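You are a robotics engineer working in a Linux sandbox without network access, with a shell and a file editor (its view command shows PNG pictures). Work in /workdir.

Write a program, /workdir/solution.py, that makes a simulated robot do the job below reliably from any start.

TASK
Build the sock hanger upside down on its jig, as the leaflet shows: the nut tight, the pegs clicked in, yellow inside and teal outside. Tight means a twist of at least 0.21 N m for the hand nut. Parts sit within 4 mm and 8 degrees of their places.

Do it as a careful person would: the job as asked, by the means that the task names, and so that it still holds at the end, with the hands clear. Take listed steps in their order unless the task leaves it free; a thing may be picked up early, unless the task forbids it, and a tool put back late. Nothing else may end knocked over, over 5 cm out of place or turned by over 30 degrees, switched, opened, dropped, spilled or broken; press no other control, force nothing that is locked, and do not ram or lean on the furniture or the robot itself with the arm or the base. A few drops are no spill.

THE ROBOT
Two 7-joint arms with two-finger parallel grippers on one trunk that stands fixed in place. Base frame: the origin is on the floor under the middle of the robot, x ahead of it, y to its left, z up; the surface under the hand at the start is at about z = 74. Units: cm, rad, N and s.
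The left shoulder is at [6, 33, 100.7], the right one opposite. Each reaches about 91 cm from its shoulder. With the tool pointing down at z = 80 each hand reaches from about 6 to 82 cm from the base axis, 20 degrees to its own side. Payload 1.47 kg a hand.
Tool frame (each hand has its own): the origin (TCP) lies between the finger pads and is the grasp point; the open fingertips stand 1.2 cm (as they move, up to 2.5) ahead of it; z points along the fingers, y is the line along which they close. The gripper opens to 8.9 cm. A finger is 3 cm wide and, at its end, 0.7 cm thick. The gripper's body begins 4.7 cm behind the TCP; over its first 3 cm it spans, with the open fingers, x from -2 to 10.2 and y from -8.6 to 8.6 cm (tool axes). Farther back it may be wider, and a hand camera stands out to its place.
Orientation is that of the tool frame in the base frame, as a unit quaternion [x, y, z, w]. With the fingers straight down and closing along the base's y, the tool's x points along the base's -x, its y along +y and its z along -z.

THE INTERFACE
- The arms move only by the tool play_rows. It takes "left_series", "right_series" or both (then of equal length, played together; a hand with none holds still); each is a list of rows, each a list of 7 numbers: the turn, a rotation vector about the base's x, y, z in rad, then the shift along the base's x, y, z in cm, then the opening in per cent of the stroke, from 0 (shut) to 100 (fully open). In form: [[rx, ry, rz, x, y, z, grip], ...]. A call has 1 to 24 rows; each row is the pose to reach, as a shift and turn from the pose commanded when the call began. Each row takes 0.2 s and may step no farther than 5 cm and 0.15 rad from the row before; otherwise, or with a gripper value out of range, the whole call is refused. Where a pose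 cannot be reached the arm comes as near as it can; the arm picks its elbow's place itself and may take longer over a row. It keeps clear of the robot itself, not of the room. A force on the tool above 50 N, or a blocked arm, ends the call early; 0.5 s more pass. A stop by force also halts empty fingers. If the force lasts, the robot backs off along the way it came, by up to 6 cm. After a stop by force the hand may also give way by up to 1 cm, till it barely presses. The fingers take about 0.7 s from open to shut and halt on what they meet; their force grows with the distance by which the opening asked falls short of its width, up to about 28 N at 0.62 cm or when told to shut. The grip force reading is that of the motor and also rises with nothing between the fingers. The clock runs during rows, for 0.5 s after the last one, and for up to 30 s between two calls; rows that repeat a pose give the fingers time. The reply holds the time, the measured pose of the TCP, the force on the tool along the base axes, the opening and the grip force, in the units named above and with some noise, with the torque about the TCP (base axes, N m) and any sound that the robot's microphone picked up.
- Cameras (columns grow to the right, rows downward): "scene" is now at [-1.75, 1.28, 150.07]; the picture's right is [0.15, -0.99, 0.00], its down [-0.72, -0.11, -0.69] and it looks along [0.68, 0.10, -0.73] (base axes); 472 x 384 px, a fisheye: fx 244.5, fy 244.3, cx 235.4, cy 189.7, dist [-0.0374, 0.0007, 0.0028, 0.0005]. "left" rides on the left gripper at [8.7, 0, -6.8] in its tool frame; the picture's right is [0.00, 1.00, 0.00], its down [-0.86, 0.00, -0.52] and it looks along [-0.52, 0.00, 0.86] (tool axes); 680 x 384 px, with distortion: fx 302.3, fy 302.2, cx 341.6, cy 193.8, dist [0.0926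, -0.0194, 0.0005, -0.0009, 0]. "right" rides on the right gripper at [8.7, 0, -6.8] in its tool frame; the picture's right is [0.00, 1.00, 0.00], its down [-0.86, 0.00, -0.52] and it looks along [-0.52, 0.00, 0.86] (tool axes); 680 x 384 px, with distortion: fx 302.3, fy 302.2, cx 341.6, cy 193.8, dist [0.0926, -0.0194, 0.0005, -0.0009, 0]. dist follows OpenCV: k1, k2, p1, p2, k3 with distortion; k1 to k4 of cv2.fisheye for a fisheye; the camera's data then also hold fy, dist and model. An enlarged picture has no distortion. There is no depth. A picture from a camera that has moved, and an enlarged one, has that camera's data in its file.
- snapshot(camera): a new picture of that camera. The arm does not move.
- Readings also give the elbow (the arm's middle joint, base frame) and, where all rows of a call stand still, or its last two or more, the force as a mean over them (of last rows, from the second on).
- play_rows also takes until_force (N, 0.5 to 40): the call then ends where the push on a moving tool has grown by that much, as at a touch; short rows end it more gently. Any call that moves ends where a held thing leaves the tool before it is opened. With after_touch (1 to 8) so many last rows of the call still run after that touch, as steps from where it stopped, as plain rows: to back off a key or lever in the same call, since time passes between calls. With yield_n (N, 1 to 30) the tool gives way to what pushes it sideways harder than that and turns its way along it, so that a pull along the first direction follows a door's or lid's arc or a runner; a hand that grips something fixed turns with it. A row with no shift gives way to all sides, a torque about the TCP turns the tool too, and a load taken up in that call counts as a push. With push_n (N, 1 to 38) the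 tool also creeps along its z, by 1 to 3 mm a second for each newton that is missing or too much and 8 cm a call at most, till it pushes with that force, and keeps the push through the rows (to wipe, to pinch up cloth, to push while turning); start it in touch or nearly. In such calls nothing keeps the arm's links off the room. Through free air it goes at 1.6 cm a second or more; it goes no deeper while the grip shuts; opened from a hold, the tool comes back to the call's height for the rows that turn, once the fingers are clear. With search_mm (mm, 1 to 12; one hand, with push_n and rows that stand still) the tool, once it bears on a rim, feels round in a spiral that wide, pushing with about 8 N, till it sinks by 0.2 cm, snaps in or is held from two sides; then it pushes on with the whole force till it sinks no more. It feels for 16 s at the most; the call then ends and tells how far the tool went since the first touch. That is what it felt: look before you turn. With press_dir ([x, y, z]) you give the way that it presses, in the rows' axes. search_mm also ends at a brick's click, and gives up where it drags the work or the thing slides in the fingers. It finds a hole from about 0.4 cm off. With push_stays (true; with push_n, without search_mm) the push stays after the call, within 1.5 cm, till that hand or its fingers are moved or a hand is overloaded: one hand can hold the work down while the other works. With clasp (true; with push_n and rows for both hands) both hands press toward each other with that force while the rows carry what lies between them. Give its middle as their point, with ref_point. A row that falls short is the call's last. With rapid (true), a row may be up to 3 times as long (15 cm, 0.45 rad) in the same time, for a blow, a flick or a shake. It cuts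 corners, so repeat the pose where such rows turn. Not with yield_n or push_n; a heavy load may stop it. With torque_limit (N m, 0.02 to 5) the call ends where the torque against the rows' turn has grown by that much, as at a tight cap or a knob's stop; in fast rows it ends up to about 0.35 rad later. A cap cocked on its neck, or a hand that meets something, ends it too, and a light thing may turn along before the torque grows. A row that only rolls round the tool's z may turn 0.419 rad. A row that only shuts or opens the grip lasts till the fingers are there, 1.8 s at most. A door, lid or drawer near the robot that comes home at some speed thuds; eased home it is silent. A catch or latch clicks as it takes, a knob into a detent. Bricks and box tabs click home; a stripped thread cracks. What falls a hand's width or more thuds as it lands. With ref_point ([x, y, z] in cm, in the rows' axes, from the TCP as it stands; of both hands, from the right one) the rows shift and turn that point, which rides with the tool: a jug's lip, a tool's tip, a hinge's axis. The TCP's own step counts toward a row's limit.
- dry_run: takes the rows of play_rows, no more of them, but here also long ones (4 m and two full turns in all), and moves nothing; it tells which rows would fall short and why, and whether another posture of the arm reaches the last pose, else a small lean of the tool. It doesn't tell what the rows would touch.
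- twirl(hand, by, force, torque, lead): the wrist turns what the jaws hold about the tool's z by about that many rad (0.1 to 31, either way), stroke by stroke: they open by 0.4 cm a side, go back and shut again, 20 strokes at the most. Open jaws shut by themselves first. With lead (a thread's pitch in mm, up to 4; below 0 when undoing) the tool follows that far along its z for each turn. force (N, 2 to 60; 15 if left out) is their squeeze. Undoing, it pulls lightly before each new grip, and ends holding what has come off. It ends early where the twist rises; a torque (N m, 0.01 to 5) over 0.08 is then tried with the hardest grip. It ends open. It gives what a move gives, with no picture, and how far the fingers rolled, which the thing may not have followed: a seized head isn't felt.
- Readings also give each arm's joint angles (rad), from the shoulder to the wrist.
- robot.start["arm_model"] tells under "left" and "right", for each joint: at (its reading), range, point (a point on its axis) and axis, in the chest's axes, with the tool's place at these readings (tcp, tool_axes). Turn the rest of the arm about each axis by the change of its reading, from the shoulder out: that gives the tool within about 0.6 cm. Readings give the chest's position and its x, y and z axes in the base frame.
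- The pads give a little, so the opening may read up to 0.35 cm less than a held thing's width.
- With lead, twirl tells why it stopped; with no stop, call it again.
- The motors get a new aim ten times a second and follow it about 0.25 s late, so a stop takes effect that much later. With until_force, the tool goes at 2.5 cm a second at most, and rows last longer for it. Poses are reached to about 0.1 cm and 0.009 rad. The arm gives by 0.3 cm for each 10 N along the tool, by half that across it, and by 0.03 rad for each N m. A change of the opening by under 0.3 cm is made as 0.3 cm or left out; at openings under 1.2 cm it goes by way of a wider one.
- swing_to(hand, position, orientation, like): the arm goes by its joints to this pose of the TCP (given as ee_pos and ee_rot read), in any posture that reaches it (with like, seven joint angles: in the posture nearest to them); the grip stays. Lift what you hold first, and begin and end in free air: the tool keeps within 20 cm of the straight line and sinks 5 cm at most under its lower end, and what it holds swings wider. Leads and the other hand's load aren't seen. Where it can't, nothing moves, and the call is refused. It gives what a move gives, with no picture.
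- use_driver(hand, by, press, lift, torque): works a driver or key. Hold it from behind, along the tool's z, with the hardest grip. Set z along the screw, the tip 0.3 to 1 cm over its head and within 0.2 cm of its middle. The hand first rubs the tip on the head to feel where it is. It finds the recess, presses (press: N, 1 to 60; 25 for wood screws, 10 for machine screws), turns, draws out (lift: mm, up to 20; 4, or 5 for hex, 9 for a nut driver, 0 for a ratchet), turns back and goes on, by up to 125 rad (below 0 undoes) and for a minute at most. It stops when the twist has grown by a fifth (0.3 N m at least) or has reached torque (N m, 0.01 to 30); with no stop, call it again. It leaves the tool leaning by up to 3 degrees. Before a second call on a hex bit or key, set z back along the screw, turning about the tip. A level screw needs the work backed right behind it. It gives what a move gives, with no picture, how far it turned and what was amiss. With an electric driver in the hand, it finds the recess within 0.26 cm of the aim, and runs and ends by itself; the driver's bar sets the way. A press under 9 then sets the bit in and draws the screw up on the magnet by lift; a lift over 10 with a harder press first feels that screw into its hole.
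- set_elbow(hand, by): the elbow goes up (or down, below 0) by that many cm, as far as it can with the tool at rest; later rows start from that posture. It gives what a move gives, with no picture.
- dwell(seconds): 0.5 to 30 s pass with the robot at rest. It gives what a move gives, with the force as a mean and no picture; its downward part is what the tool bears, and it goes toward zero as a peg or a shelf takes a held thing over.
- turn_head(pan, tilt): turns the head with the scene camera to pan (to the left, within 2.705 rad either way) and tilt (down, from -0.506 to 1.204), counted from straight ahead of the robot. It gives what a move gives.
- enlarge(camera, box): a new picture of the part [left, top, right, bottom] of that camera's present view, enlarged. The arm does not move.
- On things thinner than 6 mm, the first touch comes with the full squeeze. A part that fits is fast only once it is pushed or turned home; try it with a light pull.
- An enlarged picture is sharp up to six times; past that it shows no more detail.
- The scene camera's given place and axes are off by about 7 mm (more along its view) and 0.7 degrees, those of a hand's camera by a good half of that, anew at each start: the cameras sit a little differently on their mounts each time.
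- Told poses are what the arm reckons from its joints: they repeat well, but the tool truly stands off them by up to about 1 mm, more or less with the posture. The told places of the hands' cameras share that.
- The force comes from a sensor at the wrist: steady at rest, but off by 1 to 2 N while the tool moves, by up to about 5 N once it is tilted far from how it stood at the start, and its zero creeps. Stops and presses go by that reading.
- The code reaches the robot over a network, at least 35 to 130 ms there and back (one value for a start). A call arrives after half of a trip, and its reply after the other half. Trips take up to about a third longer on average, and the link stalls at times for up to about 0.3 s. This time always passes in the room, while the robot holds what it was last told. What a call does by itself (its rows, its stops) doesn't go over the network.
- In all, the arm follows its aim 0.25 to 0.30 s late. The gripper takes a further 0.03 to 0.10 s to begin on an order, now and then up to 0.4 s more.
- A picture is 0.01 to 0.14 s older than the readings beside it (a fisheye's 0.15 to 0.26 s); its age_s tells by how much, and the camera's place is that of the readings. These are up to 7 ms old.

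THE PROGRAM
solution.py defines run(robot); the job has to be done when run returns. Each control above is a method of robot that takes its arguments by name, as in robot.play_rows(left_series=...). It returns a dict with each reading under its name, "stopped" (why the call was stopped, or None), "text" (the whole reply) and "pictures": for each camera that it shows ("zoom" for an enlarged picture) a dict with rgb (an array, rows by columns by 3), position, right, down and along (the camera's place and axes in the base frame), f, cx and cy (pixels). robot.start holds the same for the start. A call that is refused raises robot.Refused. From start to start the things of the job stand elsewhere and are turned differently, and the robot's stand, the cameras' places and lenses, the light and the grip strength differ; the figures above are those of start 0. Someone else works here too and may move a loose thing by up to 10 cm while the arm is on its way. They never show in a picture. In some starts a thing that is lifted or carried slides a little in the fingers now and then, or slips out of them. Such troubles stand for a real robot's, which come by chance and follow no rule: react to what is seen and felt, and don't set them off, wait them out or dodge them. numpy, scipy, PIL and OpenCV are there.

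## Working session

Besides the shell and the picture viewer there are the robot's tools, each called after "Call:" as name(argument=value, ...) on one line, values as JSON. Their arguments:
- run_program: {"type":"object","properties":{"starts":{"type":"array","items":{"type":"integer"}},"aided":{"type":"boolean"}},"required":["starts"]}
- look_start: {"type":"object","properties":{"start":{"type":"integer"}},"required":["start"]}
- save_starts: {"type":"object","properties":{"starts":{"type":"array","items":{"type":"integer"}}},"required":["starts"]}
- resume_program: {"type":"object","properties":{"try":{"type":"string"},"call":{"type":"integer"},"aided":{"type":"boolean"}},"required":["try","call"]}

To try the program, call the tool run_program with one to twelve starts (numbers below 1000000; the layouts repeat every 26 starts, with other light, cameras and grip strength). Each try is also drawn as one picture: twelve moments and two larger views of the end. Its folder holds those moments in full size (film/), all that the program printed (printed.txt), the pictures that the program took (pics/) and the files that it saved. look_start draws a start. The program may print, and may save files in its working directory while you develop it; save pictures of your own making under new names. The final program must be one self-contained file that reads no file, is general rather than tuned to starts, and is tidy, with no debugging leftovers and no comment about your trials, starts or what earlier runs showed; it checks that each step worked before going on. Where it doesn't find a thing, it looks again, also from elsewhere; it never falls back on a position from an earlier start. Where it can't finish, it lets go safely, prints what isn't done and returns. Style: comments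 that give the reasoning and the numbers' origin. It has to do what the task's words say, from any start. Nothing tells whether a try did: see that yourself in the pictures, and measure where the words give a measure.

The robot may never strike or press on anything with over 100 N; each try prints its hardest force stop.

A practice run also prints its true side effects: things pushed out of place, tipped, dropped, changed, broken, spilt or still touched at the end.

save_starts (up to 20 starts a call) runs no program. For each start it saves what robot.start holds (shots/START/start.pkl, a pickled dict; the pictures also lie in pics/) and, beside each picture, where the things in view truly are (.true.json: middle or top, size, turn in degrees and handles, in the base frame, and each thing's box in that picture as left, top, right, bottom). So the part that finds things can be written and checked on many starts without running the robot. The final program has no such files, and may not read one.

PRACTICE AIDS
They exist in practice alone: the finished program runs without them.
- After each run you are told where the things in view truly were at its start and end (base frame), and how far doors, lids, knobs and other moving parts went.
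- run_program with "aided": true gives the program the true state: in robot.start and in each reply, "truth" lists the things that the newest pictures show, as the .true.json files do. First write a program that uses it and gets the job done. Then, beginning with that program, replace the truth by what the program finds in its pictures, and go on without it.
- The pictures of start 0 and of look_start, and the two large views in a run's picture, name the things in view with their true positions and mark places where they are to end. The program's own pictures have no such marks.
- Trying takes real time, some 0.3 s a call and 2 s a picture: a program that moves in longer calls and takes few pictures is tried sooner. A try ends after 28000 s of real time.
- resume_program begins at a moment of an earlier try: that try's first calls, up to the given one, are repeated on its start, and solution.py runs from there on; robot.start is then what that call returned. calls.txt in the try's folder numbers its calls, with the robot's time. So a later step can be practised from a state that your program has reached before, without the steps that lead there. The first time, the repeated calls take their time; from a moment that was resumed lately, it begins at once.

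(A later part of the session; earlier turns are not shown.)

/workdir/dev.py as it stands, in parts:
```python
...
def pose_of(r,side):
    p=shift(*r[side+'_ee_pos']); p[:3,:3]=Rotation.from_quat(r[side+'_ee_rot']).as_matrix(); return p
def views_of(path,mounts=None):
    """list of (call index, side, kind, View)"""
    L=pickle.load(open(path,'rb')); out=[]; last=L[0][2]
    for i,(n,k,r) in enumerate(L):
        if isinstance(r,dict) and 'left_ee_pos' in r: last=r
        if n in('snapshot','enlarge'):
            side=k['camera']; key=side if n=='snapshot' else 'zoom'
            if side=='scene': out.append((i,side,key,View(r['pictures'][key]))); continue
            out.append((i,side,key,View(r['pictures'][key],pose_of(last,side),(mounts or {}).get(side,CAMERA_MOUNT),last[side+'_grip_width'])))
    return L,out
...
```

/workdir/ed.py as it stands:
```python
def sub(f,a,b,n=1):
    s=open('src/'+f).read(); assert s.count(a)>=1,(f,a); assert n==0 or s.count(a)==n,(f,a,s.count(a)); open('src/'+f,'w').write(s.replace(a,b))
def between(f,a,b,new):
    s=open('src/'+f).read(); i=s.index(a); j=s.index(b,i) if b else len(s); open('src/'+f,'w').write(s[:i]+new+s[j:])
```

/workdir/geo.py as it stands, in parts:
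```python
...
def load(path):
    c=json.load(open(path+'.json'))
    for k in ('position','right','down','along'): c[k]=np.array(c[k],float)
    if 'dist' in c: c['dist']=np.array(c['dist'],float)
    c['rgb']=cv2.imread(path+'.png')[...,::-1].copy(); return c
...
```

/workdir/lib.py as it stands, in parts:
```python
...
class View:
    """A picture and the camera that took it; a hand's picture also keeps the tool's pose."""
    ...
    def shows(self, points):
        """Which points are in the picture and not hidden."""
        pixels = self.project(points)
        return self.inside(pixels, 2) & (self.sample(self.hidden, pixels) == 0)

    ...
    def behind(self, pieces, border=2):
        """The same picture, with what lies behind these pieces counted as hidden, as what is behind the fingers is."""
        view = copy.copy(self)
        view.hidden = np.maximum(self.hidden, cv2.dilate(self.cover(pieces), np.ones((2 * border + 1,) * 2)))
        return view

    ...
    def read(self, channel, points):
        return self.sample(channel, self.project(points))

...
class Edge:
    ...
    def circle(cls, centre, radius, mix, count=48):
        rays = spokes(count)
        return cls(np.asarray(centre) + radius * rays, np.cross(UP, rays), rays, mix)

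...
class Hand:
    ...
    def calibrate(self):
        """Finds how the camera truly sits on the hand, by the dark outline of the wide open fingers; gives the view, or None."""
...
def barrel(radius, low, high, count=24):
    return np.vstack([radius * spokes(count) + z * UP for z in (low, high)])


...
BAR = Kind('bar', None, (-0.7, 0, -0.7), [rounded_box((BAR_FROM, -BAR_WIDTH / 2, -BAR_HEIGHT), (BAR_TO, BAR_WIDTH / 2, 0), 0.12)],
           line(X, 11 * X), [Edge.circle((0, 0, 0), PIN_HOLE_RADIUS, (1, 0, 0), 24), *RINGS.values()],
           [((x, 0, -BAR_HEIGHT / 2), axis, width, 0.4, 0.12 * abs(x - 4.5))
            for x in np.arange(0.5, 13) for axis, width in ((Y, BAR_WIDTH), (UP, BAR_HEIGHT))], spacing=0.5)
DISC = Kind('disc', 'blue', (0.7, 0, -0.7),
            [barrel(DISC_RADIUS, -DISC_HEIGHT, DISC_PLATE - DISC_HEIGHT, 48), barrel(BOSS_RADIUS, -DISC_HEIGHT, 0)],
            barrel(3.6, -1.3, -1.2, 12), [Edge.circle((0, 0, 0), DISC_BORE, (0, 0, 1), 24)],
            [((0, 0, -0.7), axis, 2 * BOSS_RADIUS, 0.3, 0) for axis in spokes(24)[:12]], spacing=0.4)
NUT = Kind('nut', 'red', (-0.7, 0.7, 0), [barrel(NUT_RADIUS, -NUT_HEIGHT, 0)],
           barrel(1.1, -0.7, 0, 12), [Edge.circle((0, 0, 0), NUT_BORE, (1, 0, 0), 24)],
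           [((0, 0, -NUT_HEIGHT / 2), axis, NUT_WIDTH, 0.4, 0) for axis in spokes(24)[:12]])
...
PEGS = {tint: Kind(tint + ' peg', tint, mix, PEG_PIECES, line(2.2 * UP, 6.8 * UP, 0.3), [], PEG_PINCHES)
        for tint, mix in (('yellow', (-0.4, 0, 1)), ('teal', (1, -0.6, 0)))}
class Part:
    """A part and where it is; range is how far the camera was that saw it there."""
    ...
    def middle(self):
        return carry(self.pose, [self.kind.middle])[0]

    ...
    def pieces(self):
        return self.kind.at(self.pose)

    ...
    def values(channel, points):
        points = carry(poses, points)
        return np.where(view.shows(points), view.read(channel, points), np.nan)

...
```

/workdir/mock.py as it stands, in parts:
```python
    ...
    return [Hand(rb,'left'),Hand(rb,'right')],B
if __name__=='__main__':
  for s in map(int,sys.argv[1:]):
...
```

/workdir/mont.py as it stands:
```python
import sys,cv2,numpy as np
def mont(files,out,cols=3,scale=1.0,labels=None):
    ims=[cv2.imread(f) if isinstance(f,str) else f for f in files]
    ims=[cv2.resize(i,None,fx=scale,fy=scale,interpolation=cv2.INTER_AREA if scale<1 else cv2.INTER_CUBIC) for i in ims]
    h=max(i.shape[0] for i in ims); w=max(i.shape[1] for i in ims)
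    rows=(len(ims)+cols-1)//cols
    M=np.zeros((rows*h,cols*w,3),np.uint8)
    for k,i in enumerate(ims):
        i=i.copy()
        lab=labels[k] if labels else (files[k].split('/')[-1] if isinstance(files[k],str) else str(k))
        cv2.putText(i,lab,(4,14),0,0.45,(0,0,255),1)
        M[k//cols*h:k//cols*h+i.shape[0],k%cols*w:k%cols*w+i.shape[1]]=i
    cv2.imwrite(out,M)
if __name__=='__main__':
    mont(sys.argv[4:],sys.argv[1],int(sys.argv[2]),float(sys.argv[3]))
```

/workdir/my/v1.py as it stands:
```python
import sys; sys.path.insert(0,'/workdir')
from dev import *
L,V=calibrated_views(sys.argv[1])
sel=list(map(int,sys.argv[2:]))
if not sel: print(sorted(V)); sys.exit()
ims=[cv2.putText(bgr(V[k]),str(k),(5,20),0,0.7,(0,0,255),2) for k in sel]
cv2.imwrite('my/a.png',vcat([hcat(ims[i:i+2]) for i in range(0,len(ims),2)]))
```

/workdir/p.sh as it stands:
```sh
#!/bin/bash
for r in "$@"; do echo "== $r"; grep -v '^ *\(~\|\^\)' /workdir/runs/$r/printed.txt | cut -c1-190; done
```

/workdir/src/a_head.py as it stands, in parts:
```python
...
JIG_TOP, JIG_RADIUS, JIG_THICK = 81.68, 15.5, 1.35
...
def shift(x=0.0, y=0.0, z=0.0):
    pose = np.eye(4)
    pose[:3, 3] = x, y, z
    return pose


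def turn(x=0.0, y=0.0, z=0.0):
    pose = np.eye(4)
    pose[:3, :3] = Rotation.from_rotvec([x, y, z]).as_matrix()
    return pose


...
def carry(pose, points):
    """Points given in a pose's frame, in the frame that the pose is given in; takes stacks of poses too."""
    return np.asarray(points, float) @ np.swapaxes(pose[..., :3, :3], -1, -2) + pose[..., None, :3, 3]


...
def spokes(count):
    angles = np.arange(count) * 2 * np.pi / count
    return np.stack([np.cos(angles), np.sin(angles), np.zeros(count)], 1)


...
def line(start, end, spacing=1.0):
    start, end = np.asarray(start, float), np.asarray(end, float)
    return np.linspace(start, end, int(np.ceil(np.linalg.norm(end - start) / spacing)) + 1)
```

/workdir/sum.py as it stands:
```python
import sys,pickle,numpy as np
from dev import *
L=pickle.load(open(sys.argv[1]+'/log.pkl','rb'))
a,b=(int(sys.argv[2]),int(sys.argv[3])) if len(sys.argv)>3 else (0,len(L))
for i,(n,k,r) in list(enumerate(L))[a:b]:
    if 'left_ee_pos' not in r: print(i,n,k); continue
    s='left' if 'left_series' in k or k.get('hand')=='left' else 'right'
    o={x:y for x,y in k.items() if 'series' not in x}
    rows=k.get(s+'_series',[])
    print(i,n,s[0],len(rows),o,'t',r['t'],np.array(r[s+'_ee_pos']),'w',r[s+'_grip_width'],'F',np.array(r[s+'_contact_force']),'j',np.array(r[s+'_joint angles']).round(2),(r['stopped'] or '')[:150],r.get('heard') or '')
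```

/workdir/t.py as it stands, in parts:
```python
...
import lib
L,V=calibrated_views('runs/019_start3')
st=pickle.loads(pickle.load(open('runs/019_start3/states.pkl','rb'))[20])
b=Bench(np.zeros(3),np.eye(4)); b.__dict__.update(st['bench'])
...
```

View /workdir/my/a.png

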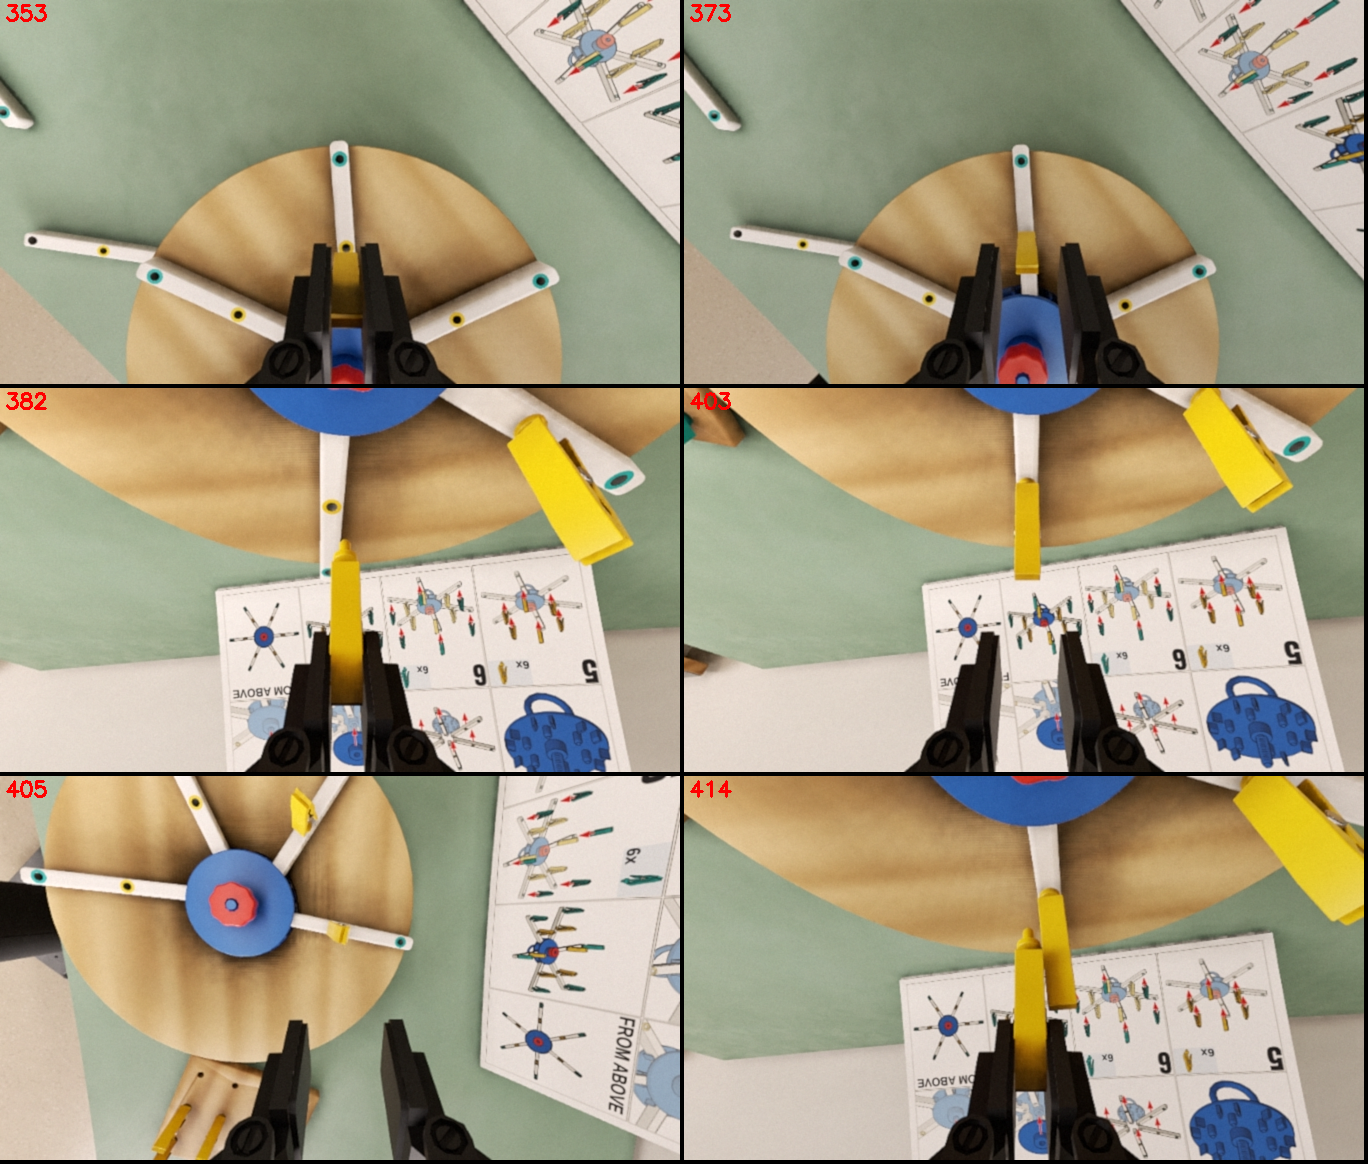

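```bash
cd /workdir && cat > my/v2.py <<'EOF'
import sys; sys.path.insert(0,'/workdir')
from dev import *
for run,a,b in (('023_start18',318,338),('023_start12',375,390),('023_start23',0,0)):
    L=pickle.load(open(f'runs/{run}/log.pkl','rb'))
    for i,(n,k,r) in enumerate(L):
        if n=='play_rows':
            for s in ('left','right'):
                rows=k.get(s+'_series')
                if rows and len(rows)==3 and rows[0][6]==0 and abs(rows[0][2])>0.015 and abs(rows[0][5])<0.02:
                    o='left' if s=='right' else 'right'
                    nut=[t for t in r.get('truth',[]) if 'nut' in t['name']]
                    print(run,i,r[s+'_ft_torque'],r[s+'_grip_width'],r[s+'_grasp_force'],r[s+'_contact_force'],'other',r[o+'_contact_force'],r[o+'_ft_torque'],[(t['centre'],t['yaw']) for t in nut])
print(L[300][2]['truth'][:3])
EOF
python3 my/v2.py; ./p.sh 023_start23 | grep -v "  push\|hold2"
```

```text
023_start18 301 [-0.06, -0.13, 0.0] 3.19 27.7 [-0.8, 0.2, -0.7] other [-0.8, 0.8, 2.8] [0.18, 0.04, 0.04] [([61.1, 4.0, 85.8], 127.0)]
023_start18 302 [-0.13, -0.03, 0.01] 3.19 27.4 [0.1, 0.9, 1.4] other [-0.8, 0.8, 2.8] [0.17, 0.03, 0.04] [([61.1, 4.0, 85.8], 122.0)]
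023_start18 303 [-0.05, -0.12, 0.01] 3.19 27.7 [-0.9, 0.0, -0.4] other [-0.8, 0.9, 2.7] [0.17, 0.03, 0.04] [([61.1, 3.9, 85.8], 118.0)]
023_start18 304 [-0.05, -0.13, 0.01] 3.19 28.0 [-0.7, 0.5, -0.3] other [-0.6, 0.9, 2.9] [0.18, 0.05, 0.03] [([61.1, 3.9, 85.8], 113.0)]
023_start18 305 [-0.05, -0.09, 0.02] 3.19 27.9 [-0.8, 0.2, -0.4] other [-0.3, 0.9, 2.6] [0.19, 0.02, 0.07] [([61.1, 3.9, 85.8], 108.0)]
023_start18 306 [-0.08, -0.11, 0.02] 3.19 28.0 [-1.1, 0.2, -0.5] other [-0.3, 1.4, 2.7] [0.16, 0.02, 0.08] [([61.0, 3.9, 85.8], 104.0)]
023_start18 327 [-0.03, -0.16, 0.1] 3.32 27.6 [-1.7, -0.6, -0.5] other [-0.1, 1.6, 2.8] [0.18, 0.04, 0.02] [([61.0, 4.0, 85.4], 175.0)]
023_start18 328 [-0.01, -0.18, 0.16] 3.32 27.5 [-2.4, -1.0, -0.3] other [0.4, 1.4, 2.9] [0.2, 0.04, 0.01] [([60.9, 4.0, 85.4], 171.0)]
023_start18 329 [-0.01, -0.14, 0.18] 3.32 27.0 [-2.1, -1.3, -0.3] other [0.4, 1.9, 2.8] [0.2, 0.03, 0.04] [([60.9, 4.0, 85.4], 167.0)]
023_start18 330 [-0.05, -0.16, 0.26] 3.32 28.0 [-2.8, -2.1, -0.5] other [0.9, 2.8, 3.2] [0.24, 0.07, 0.03] [([60.9, 4.1, 85.4], 162.0)]
023_start18 331 [-0.04, -0.11, 0.21] 3.32 27.2 [-1.9, -1.8, -0.4] other [0.8, 2.6, 2.9] [0.24, 0.05, 0.04] [([60.9, 4.0, 85.4], 161.0)]
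023_start18 332 [-0.1, -0.05, 0.21] 3.32 28.1 [-2.2, -2.3, 0.1] other [1.0, 3.1, 2.9] [0.21, 0.05, 0.06] [([60.9, 4.1, 85.4], 160.0)]
023_start18 333 [-0.08, -0.11, 0.22] 3.29 27.1 [-2.1, -3.3, -0.1] other [1.2, 2.8, 2.8] [0.23, 0.08, 0.08] [([60.9, 4.1, 85.4], 159.0)]
023_start18 334 [-0.08, -0.15, 0.2] 3.29 26.4 [-2.3, -2.9, 0.0] other [1.1, 2.8, 2.7] [0.22, 0.05, 0.09] [([60.9, 4.1, 85.4], 159.0)]
023_start18 335 [-0.14, -0.1, 0.14] 3.25 25.8 [-2.4, -1.9, -0.3] other [0.7, 2.7, 2.7] [0.22, 0.03, 0.14] [([60.9, 4.0, 85.4], 159.0)]
023_start18 336 [-0.1, -0.12, 0.19] 3.16 24.2 [-2.3, -2.7, -0.2] other [1.2, 3.4, 2.7] [0.17, 0.06, 0.11] [([60.9, 4.1, 85.4], 159.0)]
023_start18 337 [-0.07, -0.15, 0.31] 3.16 24.3 [-3.2, -2.8, -0.2] other [1.6, 3.0, 2.7] [0.22, 0.06, 0.04] [([60.9, 4.1, 85.4], 156.0)]
023_start12 383 [0.05, -0.06, 0.01] 3.26 28.1 [-0.6, -0.2, 0.4] other [0.3, 1.7, 1.9] [0.01, 0.03, 0.0] [([46.1, -0.9, 85.4], -137.0)]
023_start12 384 [0.03, -0.03, 0.1] 3.26 27.4 [-2.5, -0.9, 1.1] other [1.0, 1.9, 1.5] [-0.01, 0.05, -0.04] [([46.1, -0.9, 85.4], -142.0)]
023_start12 385 [0.01, 0.01, 0.19] 3.26 27.4 [-3.0, -1.3, 1.4] other [1.3, 2.0, 1.6] [0.01, 0.02, -0.03] [([46.1, -0.9, 85.4], -146.0)]
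023_start12 386 [0.03, 0.07, 0.19] 3.26 27.5 [-1.7, -1.4, 0.5] other [1.4, 2.3, 1.5] [0.03, 0.02, -0.05] [([46.1, -0.9, 85.4], -147.0)]
023_start12 387 [0.01, -0.05, 0.16] 3.23 26.1 [-1.3, -3.1, 0.8] other [0.6, 3.4, 1.7] [0.01, 0.02, -0.1] [([46.0, -0.9, 85.4], -148.0)]
023_start12 388 [-0.23, 0.05, 0.12] 3.16 24.8 [-0.9, -3.2, 1.3] other [0.4, 3.3, 1.5] [0.08, -0.05, -0.09] [([46.0, -0.9, 85.4], -148.0)]
023_start12 389 [0.02, -0.06, 0.31] 3.16 24.5 [-1.7, -4.3, 1.6] other [2.0, 3.4, 1.5] [-0.01, 0.05, -0.13] [([46.0, -0.9, 85.4], -152.0)]
023_start23 218 [0.1, -0.1, 0.0] 3.2 27.7 [-1.2, -0.4, -0.2] other [-0.1, -0.5, 0.4] [0.15, -0.1, 0.07] [([46.1, 19.0, 85.4], -150.0)]
023_start23 219 [0.03, -0.08, 0.01] 3.2 28.0 [-1.5, -0.8, -0.3] other [0.7, -0.4, 0.5] [0.18, -0.06, 0.09] [([46.1, 19.0, 85.4], -154.0)]
023_start23 220 [0.09, -0.11, 0.05] 3.2 28.1 [-1.3, -0.8, -0.4] other [0.2, -0.5, 0.7] [0.22, -0.06, 0.05] [([46.1, 19.0, 85.4], -158.0)]
023_start23 221 [0.18, -0.13, 0.18] 3.2 27.7 [-2.6, -1.3, -0.4] other [1.5, 0.1, 0.5] [0.16, -0.01, 0.07] [([46.1, 19.0, 85.4], -162.0)]
023_start23 222 [0.09, -0.09, 0.24] 3.2 27.8 [-2.7, -2.1, -0.2] other [1.4, 0.7, 0.5] [0.16, -0.08, 0.0] [([46.0, 19.0, 85.4], -166.0)]
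023_start23 223 [0.1, -0.07, 0.21] 3.16 28.0 [-2.1, -1.8, -0.4] other [1.2, 0.6, 0.6] [0.19, -0.09, -0.01] [([46.0, 19.0, 85.4], -168.0)]
023_start23 224 [0.09, -0.18, 0.35] 3.16 28.4 [-2.3, -1.7, -0.4] other [1.5, 0.8, 0.5] [0.18, -0.02, -0.1] [([46.0, 19.0, 85.4], -170.0)]
[{'name': 'hanger arm', 'centre': [45.7, 10.0, 82.4], 'size': [13.7, 1.2, 1.4], 'yaw': -91.0, 'tilt': 0, 'foot_top_z': [81.7, 83.1]}, {'name': 'hanger arm', 'centre': [53.7, 23.1, 82.4], 'size': [13.7, 1.2, 1.4], 'yaw': 30.0, 'tilt': 0, 'foot_top_z': [81.7, 83.1]}, {'name': 'hanger arm', 'centre': [38.4, 23.4, 82.4], 'size': [13.7, 1.2, 1.4], 'yaw': 150.0, 'tilt': 0, 'foot_top_z': [81.7, 83.1]}]
== 023_start23
jig right [45.95 18.99 81.71] [0.83 0.73]
heading 30.0 [-0.2  -0.27  0.51]
jig left [46.02 18.88 81.68] [0.82 0.8 ]
heading 29.0 [-0.15  0.15  0.19]
leaflet [-0.43 -0.16] [73.1 21.2] -0.9 [0.7  0.54 0.64]
@ 15 bar cpu 2
pick bar left [49.41 45.13 74.7 ] -80.3 lean 0.00 open 2.9 cost 0.0 seat 3 t 36.6
 hold [-0.05  0.   -0.04] [ 0.    -0.006 -0.002] [1.   1.   0.75] True 1.19
 aim [-0.02  0.09 -0.06] [-0.002 -0.003 -0.001] hub [45.92 18.89] 29.0 sag -0.02
 down 0.06 [-0.2 -0.2  0.1] None
 after True [45.92 18.87] 29.0 sag -0.06 swing [0. 0. 0. 0. 0. 0.]
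@ 29 bar cpu 3
pick bar left [44.65 46.13 74.7 ] 96.3 lean 0.00 open 2.9 cost 0.0 seat 1 t 59.0
 hold [ 0.02  0.01 -0.05] [ 0.    -0.008 -0.002] [0.89 1.   0.82] True 1.19
 aim [-0.02  0.12  0.05] [-0.006  0.004 -0.004] hub [45.95 18.95] 29.0 sag 0.00
 down 0.09 [ 0.  -0.1  0.4] None
 after True [45.94 18.99] 28.8 sag -0.02 swing [ 0. -0.  0.  0.  0.  0.]
@ 44 bar cpu 3
pick bar left [40.17 45.94 74.7 ] 94.6 lean 0.00 open 2.9 cost 0.0 seat 0 t 76.8
 hold [ 0.03  0.   -0.02] [ 0.    -0.007  0.   ] [0.74 1.   1.  ] True 1.19
 aim [ 0.07 -0.04  0.08] [-0.004  0.011 -0.007] hub [45.94 18.96] 28.6 sag 0.06
 down -0.00 [-0.4 -0.2  0.2] None
 after True [45.9 18.9] 28.5 sag 0.10 swing [-0.1  0.1  0.   0.   0.   0. ]
@ 58 bar cpu 4
pick bar left [31.71 50.8  74.7 ] 111.1 lean 0.00 open 2.9 cost 0.0 seat 2 t 97.1
 hold [-0.06  0.01  0.02] [ 0.    -0.009 -0.002] [1.   1.   0.59] True 1.19
 aim [ 0.01 -0.11 -0.04] [-0.002 -0.004  0.003] hub [45.96 18.87] 28.8 sag 0.05
 down -0.01 [-0.2 -0.2  0.5] None
 after True [45.94 18.88] 28.8 sag 0.00 swing [-0.1  0.1 -0.1  0.1  0.   0. ]
@ 72 bar cpu 4
pick bar left [48.41 58.89 74.7 ] -18.9 lean 0.00 open 2.9 cost 0.0 seat 4 t 120.2
 hold [ 0.   -0.   -0.06] [-0.    -0.009  0.   ] [1.  1.  0.8] True 1.19
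 aim [ 0.08 -0.06 -0.  ] [ 0.011 -0.001 -0.   ] hub [46.01 18.86] 28.9 sag 0.03
 down 0.04 [ 0.1 -0.4  0.3] None
 after True [46.02 18.9 ] 28.9 sag 0.03 swing [-0.1  0.1 -0.1  0.1  0.   0. ]
@ 87 bar cpu 5
pick bar left [65.1  32.77 74.7 ] -126.7 lean 0.00 open 2.9 cost 0.1 seat 5 t 167.8
 hold [ 0.07  0.   -0.  ] [-0.     0.003 -0.001] [1. 1. 1. 1.] True 1.19
 aim [-0.14  0.03 -0.04] [ 0.002  0.003 -0.004] hub [45.95 18.88] 28.7 sag 0.01
 down 0.09 [-0.3 -0.5  0.7] None
 after True [45.94 18.87] 28.7 sag 0.01 swing [-0.1  0.1 -0.1  0.   0.2 -0. ]
@ 113 disc cpu 8
pick disc right [ 71.19 -12.7   74.8 ] 0.0 lean 0.00 open 4.7 cost 0.0 seat 0 t 197.0
 hold [-0.03 -0.   -0.03] [ 0.001  0.013 -0.   ] [1. 1.] True 2.96
 aim [ 0.01  0.19 -0.03] [-0.006 -0.011  0.004] hub [46.01 19.  ] 28.9 sag 0.03
 down -0.03 [-0.8 -0.4  0.1] None
 after True [45.99 19.01] 28.9 sag 0.03 swing [-0.5  0.1 -0.1  0.1  0.2 -0.5]
@ 130 nut cpu 9
pick nut right [31.53  8.55 74.7 ] 0.0 lean 0.15 open 5.0 cost 0.2 seat None t 223.7
Trouble: the nut was not taken: the fingers met something on their way
@ 137 nut cpu 11
pick nut right [31.3   8.59 74.7 ] -0.0 lean 0.30 open 5.0 cost 0.4 seat None t 237.4
 hold [-0.06 -0.    0.06] [ 0.002  0.022 -0.001] [0.94 1.  ] True 3.2
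 aim [ 0.07 -0.01  0.09] [-0.001 -0.006 -0.001] hub [45.99 19.01] 28.9 sag 0.03
 down 0.03 [-0.9 -0.1  2.2] None
@ 152 nut cpu 13
pick nut right [34.83 19.18 82.38] -1.1 lean 0.00 open 5.0 cost 0.0 seat 0 t 258.1
 hold [ 0.03 -0.   -0.09] [ 0.002  0.041 -0.   ] [0.78 1.  ] True 3.2
 aim [-0.07 -0.03  0.02] [-0.002  0.002 -0.001] hub [46.01 19.06] 29.0 sag 0.02
 down 1.20 [-0.7 -0.4  0.1] None
 stroke 4.5 z 88.53 [-0.1 -2.5 -0.1] [0.03, -0.15, 0.02] 3.33 2.17 
 stroke 9.0 z 88.35 [-1.1 -1.9 -0.3] [0.0, -0.2, -0.03] 3.23 2.15 
 stroke 13.5 z 88.29 [-0.9  0.3  1.1] [0.06, -0.35, 0.01] 3.2 2.16 
 stroke 18.0 z 88.12 [-1.2 -0.9 -0.2] [0.08, -0.15, 0.0] 3.2 2.16 
 stroke 22.5 z 87.98 [-1.1  1.  -0.3] [0.0, -0.14, -0.03] 3.23 2.15 
 stroke 27.0 z 87.83 [-0.4 -1.1  1.1] [0.2, -0.23, -0.02] 3.26 2.15 
 stroke 31.5 z 87.59 [-1.2 -0.2 -0.4] [0.05, -0.09, -0.02] 3.33 2.16 
 stroke 36.0 z 87.57 [-1.5 -2.8  1.9] [0.09, -0.21, 0.01] 3.26 2.16 
 stroke 37.4 z 87.45 [-0.7 -1.3 -0.4] [0.1, -0.23, -0.04] 3.23 -0.71 d): the torque grew by the amount asked; t
 twist 0.02 -0.02 5.323 None
 twist 0.03 -0.02 5.244 None
 twist 0.07 -0.02 5.169 None
 twist 0.19999999999999998 -0.02 5.091 None
 twist 0.26 -0.02 5.02 None
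 twist 0.22999999999999998 -0.02 4.983 None
 twist 0.37 -0.02 4.931 None
 after True [45.93 19.05] 28.5 sag 0.03 swing [ 0.   0.2 -0.2  0.2 -0.  -1.7]
@ 230 yellow peg cpu 15
pick yellow peg right [40.97 -1.41 78.35] -114.5 lean 0.45 open 2.9 cost 0.7 seat 0 t 407.4
 hold [ 0.   -0.    0.04] [ 0.003 -0.02   0.002] [1.] False 1.19
 socket [0.03 0.04 0.  ] [0.92 1.  ]
 aim [-0.02 -0.    0.12] [ 0.004 -0.007  0.006] hub [45.91 19.04] 28.7 sag 0.09
 down 0.64 [-0.8 -0.6 -1.3] None
 after True [45.89 19.03] 28.7 sag 0.10 swing [ 0.   0.4 -0.2  0.2 -0.  -1.7]
@ 252 yellow peg cpu 16
pick yellow peg right [44.78 -3.13 78.35] -114.6 lean 0.45 open 2.9 cost 0.7 seat 1 t 439.6
 hold [0.08 0.01 0.02] [-0.005 -0.025 -0.004] [0.93] True 1.19
 socket [0.03 0.03 0.  ] [1. 1.]
 aim [-0.07 -0.2  -0.07] [ 0.001  0.001 -0.007] hub [45.87 18.98] 28.9 sag 0.10
 down 0.80 [-0.3 -1.  -0.6] None
 after True [45.91 18.98] 29.6 sag 0.05 swing [-0.6  0.4  0.1  0.1 -0.1 -1.8]
@ 276 yellow peg cpu 17
pick yellow peg right [42.88 -7.01 78.35] -114.4 lean 0.00 open 2.9 cost 0.0 seat 4 t 473.1
 hold [-0.11 -0.    0.14] [ 0.002 -0.018  0.001] [0.94] True 1.19
 socket [ 0.05 -0.06  0.  ] [1. 1.]
 aim [-0.09 -0.   -0.12] [ 0.004 -0.003 -0.01 ] hub [45.92 18.95] 29.3 sag -0.04
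 down 0.72 [-1.  -0.3 -0.6] None
 after True [45.91 18.94] 28.9 sag -0.05 swing [-0.4  0.5  0.3  0.3 -0.3 -1.5]
@ 298 yellow peg cpu 17
pick yellow peg right [39.07 -5.3  78.35] -114.5 lean 0.00 open 2.9 cost 0.0 seat 2 t 501.2
 hold [-0.08 -0.    0.07] [ 0.003 -0.009  0.   ] [0.94] True 1.19
 socket [-0.02  0.03 -0.  ] [1. 1.]
 aim [-0.11 -0.    0.12] [0.    0.002 0.008] hub [45.9  18.99] 29.3 sag 0.03
 down 0.69 [-0.8 -0.7 -0.4] None
 after True [45.91 18.97] 30.7 sag 0.04 swing [-0.4  0.4  0.9  0.4 -0.7 -2.1]
@ 321 yellow peg cpu 18
pick yellow peg right [46.54  1.22 78.35] -114.2 lean 0.00 open 2.9 cost 0.6 seat 3 t 535.1
 hold [-0.02 -0.01  0.09] [ 0.006 -0.014  0.001] [0.98] True 1.19
 socket [0.03 0.02 0.  ] [1. 1.]
 aim [-0.04  0.07 -0.18] [-0.001 -0.002  0.001] hub [45.86 19.06] 30.7 sag -0.08
 down 0.81 [-0.9 -0.4 -0.2] None
 after True [45.91 19.09] 31.9 sag -0.04 swing [-0.3  0.5  1.1  0.3 -0.6 -2. ]
@ 346 yellow peg cpu 19
pick yellow peg left [42.82  2.99 78.35] -114.6 lean 0.15 open 3.3 cost 4.1 seat 5 t 592.4
Trouble: no free way
 hold [-0.19  0.   -0.09] [-0.002 -0.092 -0.001] [0.68] True 1.22
 aim [-0.09  0.51 -1.72] [-0.089  0.041  0.002] hub [45.91 19.09] 31.9 sag 0.01
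 hold [ 0.01 -0.01  0.05] [ 0.005 -0.062  0.003] [0.95] True 1.19
Not finished: no free way. Still to be fitted: 0 x bar, 0 x disc, 0 x nut, 1 x yellow peg, 6 x teal peg
```

```bash
cd /workdir && cat > my/col.py <<'EOF'
import sys,glob; sys.path.insert(0,'/workdir')
from dev import *
def parts_of(T):
    P=[]
    for t in T:
        p=shift(*t['centre'])@turn(z=np.radians(t['yaw']))
        if t.get('tilt',0)>3: continue
        if 'arm' in t['name']: P.append(Part(BAR,p@shift(-6.2,0,.7)))
        elif 'disc' in t['name']: P.append(Part(DISC,p@shift(z=.8)))
        elif 'nut' in t['name']: P.append(Part(NUT,p@shift(z=.7)))
        elif 'peg' in t['name']: P.append(Part(PEGS[t['name'].split()[0]],p@shift(z=-3.6)))
    return P
def mounts_of(L):
    """by the calibration pictures in the log"""
    m={}; last=L[0][2]
    for n,k,r in L:
        if 'left_ee_pos' in r: last=r
        if n=='snapshot' and k['camera']!='scene' and k['camera'] not in m and last[k['camera']+'_grip_width']>8.7:
            class R:
                start=dict(L[0][2],**{x:y for x,y in last.items() if x!='pictures'})
                def snapshot(s,camera): return r
            h=Hand(R(),k['camera'])
            if h.calibrate(): m[k['camera']]=h.mount
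    return m
def each_view(run,only=None):
    L=pickle.load(open(run+'/log.pkl','rb')); m=mounts_of(L); last=L[0][2]
    for i,(n,k,r) in enumerate(L):
        if 'left_ee_pos' in r: last=r
        if n=='snapshot' and k['camera'] in m and (only is None or i in only):
            s=k['camera']; yield i,s,View(r['pictures'][s],pose_of(last,s),m[s],last[s+'_grip_width']),r.get('truth',[])
if __name__=='__main__':
    D={}
    for run in sorted(glob.glob('runs/023*'))+['runs/019_start1','runs/019_start3']:
        S=pickle.load(open(run+'/states.pkl','rb')); jig=pickle.loads(list(S.values())[0])['bench']['jig'] if S else None
        for i,s,v,T in each_view(run):
            P=parts_of(T)
            def put(name,pts,vv):
                ok=vv.shows(pts)
                if ok.sum()>=4: D.setdefault(name,[]).append((run[5:],i,np.array([v.read(c,pts[ok]) for c in v.logs]).T))
            for p in P:
                if np.linalg.norm(p.middle-v.eye)>45 or p.kind is BAR: continue
                if sum(q.kind in PEGS.values() for q in P)>=8 and p.kind in PEGS.values(): continue
                hid=[x for q in P if q is not p and (q.kind in PEGS.values() or q.kind is NUT) for x in q.pieces()]
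                if jig is not None and p.middle[2]<81: hid.append(carry(jig,barrel(JIG_RADIUS,-JIG_THICK,0,48)))
                put(p.kind.tint,carry(p.pose,p.kind.face),v.behind(hid))
            if jig is not None and len(P)<8:
                put('wood',carry(jig,np.vstack([r*spokes(24) for r in (6,9,12,14.5)])),v.behind([x for q in P if q.middle[2]>81 for x in q.pieces()],5))
    pickle.dump(D,open('my/col.pkl','wb'))
    for k,v in D.items(): print(k,len(v))
EOF
timeout 550 python3 my/col.py && cat > my/col2.py <<'EOF'
import pickle,numpy as np,cv2
D=pickle.load(open('my/col.pkl','rb'))
im=np.full((900,1100,3),255,np.uint8)
def px(w,c): return (int(550+w*230),int(250-c*230))
for x in np.arange(-2,2.1,.5): cv2.line(im,px(x,1),px(x,-2.8),(220,220,220)); cv2.putText(im,str(x),px(x,-2.7),0,.4,(0,0,0))
for y in np.arange(-2.5,1.1,.5): cv2.line(im,px(-2.3,y),px(2.3,y),(220,220,220)); cv2.putText(im,str(y),px(-2.3,y),0,.4,(0,0,0))
for k,col in dict(wood=(40,80,140),yellow=(0,200,230),teal=(150,150,0),blue=(255,0,0),red=(0,0,255)).items():
    for run,i,a in D.get(k,[]):
        A=a if k=='wood' else np.median(a,0)[None]
        for r,g,b in A[::3]: cv2.circle(im,px(r-g,b-g),1 if k=='wood' else 2,col,-1)
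cv2.imwrite('my/a.png',im)
EOF
python3 my/col2.py
```

```text
Traceback (most recent call last):
  File "/workdir/my/col.py", line 36, in <module>
    P=parts_of(T)
  File "/workdir/my/col.py", line 11, in parts_of
    elif 'peg' in t['name']: P.append(Part(PEGS[t['name'].split()[0]],p@shift(z=-3.6)))
                                           ~~~~^^^^^^^^^^^^^^^^^^^^^^
KeyError: 'peg'
python3.13: can't open file '/workdir/my/col2.py': [Errno 2] No such file or directory
```

View /workdir/my/a.png

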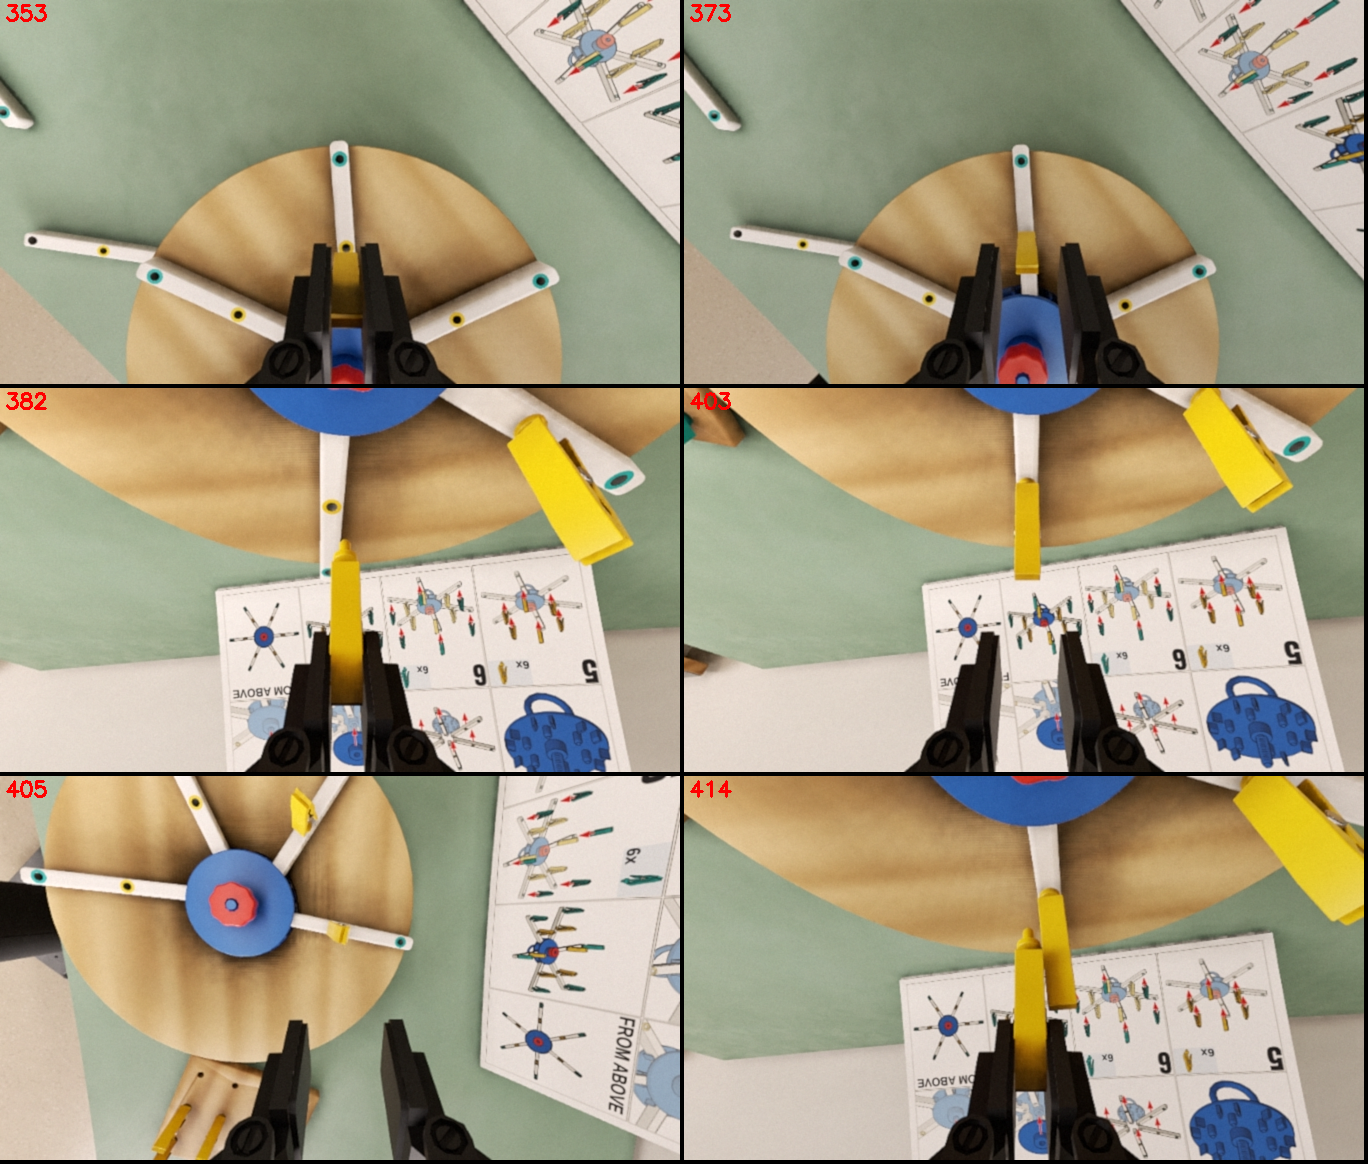

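```bash
cd /workdir && sed -i "s/elif 'peg' in t\['name'\]/elif 'swivel' in t['name']/" my/col.py && cat > my/col2.py <<'EOF'
import pickle,numpy as np,cv2
D=pickle.load(open('my/col.pkl','rb'))
im=np.full((900,1100,3),255,np.uint8)
def px(w,c): return (int(550+w*230),int(250-c*230))
for x in np.arange(-2,2.1,.5): cv2.line(im,px(x,1),px(x,-2.8),(220,220,220)); cv2.putText(im,str(x),px(x,-2.7),0,.4,(0,0,0))
for y in np.arange(-2.5,1.1,.5): cv2.line(im,px(-2.3,y),px(2.3,y),(220,220,220)); cv2.putText(im,str(y),px(-2.3,y),0,.4,(0,0,0))
for k,col in dict(wood=(40,80,140),yellow=(0,200,230),teal=(150,150,0),blue=(255,0,0),red=(0,0,255)).items():
    for run,i,a in D.get(k,[]):
        A=a if k=='wood' else np.median(a,0)[None]
        for r,g,b in A[::3]: cv2.circle(im,px(r-g,b-g),1 if k=='wood' else 2,col,-1)
cv2.imwrite('my/a.png',im)
EOF
timeout 550 python3 my/col.py && python3 my/col2.py
```

```text
blue 140
red 197
yellow 120
teal 27
wood 10
```

View /workdir/my/a.png

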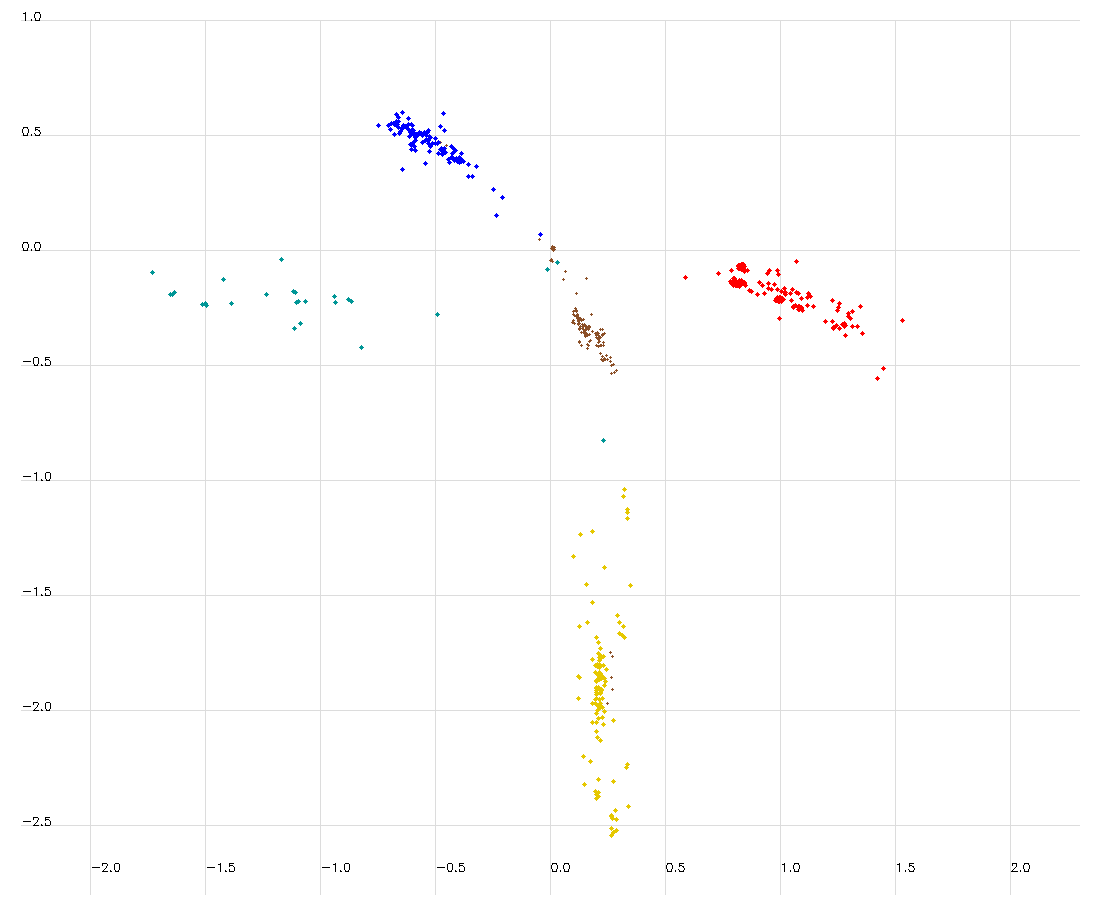

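```bash
cd /workdir && cat > my/col3.py <<'EOF'
import sys,glob; sys.path.insert(0,'/workdir')
from dev import *
H=np.zeros((900,1100))
fs=[f for f in sorted(glob.glob('runs/023*/pics/*.png')+glob.glob('runs/019*/pics/*.png'))[::2]+glob.glob('shots/*/pics/*t.png') if 'scene' not in f]
print(len(fs))
for f in fs:
    a=np.log(cv2.imread(f)[...,::-1].astype(np.float32)+10); w=a[...,0]-a[...,1]; c=a[...,2]-a[...,1]
    flat=np.maximum(cv2.morphologyEx(w,cv2.MORPH_GRADIENT,np.ones((5,5))),cv2.morphologyEx(c,cv2.MORPH_GRADIENT,np.ones((5,5))))<0.25
    flat&=a.max(-1)>np.log(60)
    H+=np.histogram2d(250-c[flat]*230,550+w[flat]*230,bins=(900,1100),range=((0,900),(0,1100)))[0]
H=cv2.GaussianBlur(H,(0,0),1.5)
im=cv2.applyColorMap(np.clip(np.log10(1+H*3)*55,0,255).astype(np.uint8),cv2.COLORMAP_TURBO)
def px(w,c): return (int(550+w*230),int(250-c*230))
for x in np.arange(-2,2.1,.5): cv2.line(im,px(x,1),px(x,-2.8),(120,120,120)); cv2.putText(im,str(x),px(x,-2.7),0,.4,(255,255,255))
for y in np.arange(-2.5,1.1,.5): cv2.line(im,px(-2.3,y),px(2.3,y),(120,120,120)); cv2.putText(im,str(y),px(-2.3,y),0,.4,(255,255,255))
cv2.imwrite('my/a.png',im)
EOF
timeout 500 python3 my/col3.py
```

```text
406
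```

View /workdir/my/a.png

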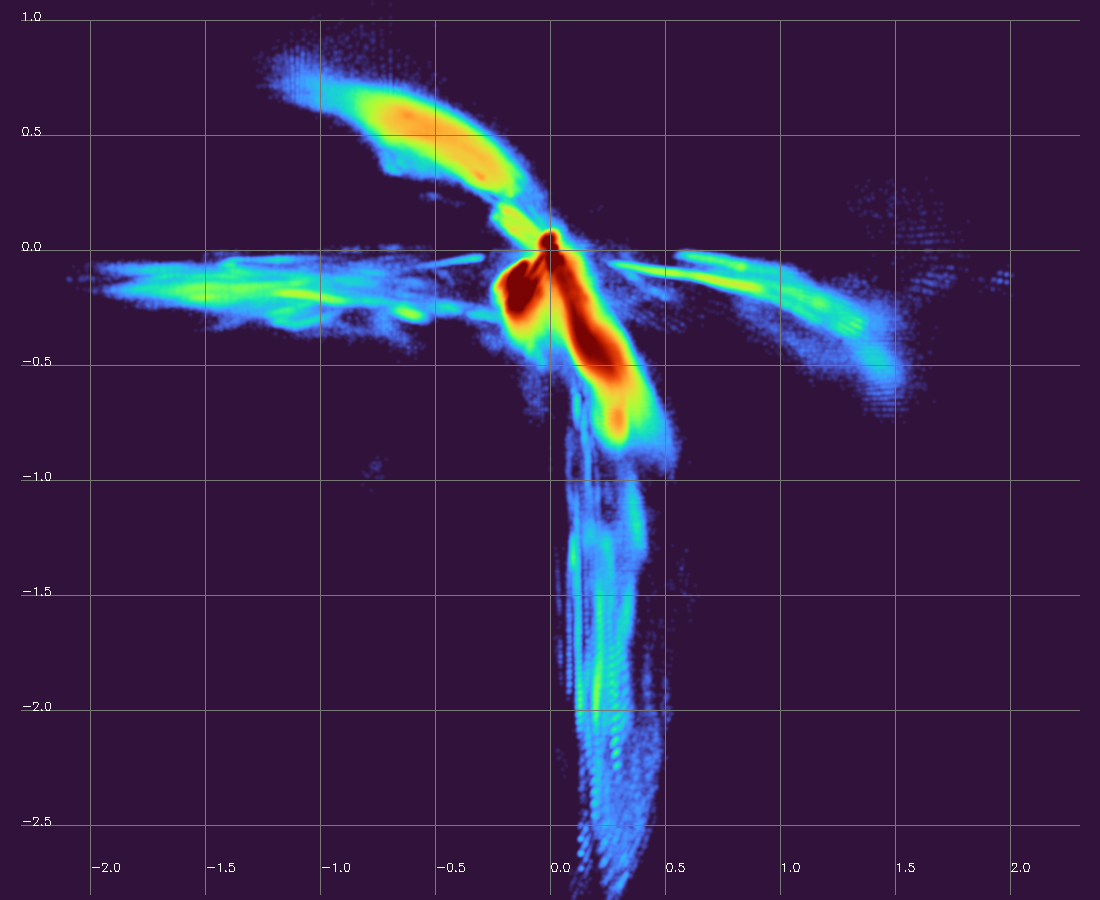

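```bash
cd /workdir && cat > my/e3.py <<'EOF'
import sys; sys.path.insert(0,'/workdir')
from ed import *
between('b_view.py','''        """From 0 to 1, how much each pixel''','''                   'wood':''','''        """From 0 to 1, how much each pixel has this colour; by ratios to green, which shade leaves alone.

        Glare draws every colour toward grey, so the borders lie close to those of the wood and the table.
        """
        red, green, blue = self.logs
        warm, cool = red - green, blue - green
        margins = {'blue': lambda: np.minimum(cool - 0.2, cool - warm - 0.45) / 0.15,
                   'red': lambda: (warm + 0.75 * cool - 0.3) / 0.2,
                   'yellow': lambda: (-cool - 1.3 * abs(warm - 0.05) - 0.6) / 0.2,
                   'teal': lambda: np.minimum(-warm - 0.42, 0.18 - cool) / 0.2,
''')
EOF
python3 my/e3.py; ./build.sh rec.py; python3 my/v1.py runs/023_start20;  python3 sum.py runs/023_start20 | grep snap | head -8; python3 my/v1.py runs/023_start20 7 9 14 16 22 25
```

```text
[5, 8, 10, 14, 16, 18, 21, 23, 25, 31, 36, 40, 43, 46, 49, 53, 58, 60]
5 snapshot {'camera': 'scene'}
8 snapshot {'camera': 'right'}
10 snapshot {'camera': 'right'}
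14 snapshot {'camera': 'left'}
16 snapshot {'camera': 'left'}
18 snapshot {'camera': 'left'}
21 snapshot {'camera': 'right'}
23 snapshot {'camera': 'right'}Traceback (most recent call last):
  File "/workdir/my/v1.py", line 6, in <module>
    ims=[cv2.putText(bgr(V[k]),str(k),(5,20),0,0.7,(0,0,255),2) for k in sel]
                         ~^^^
KeyError: 7
```

```bash
cd /workdir && python3 my/v1.py runs/023_start20 8 10 21 23 25 31
```

```text
(no output)
```

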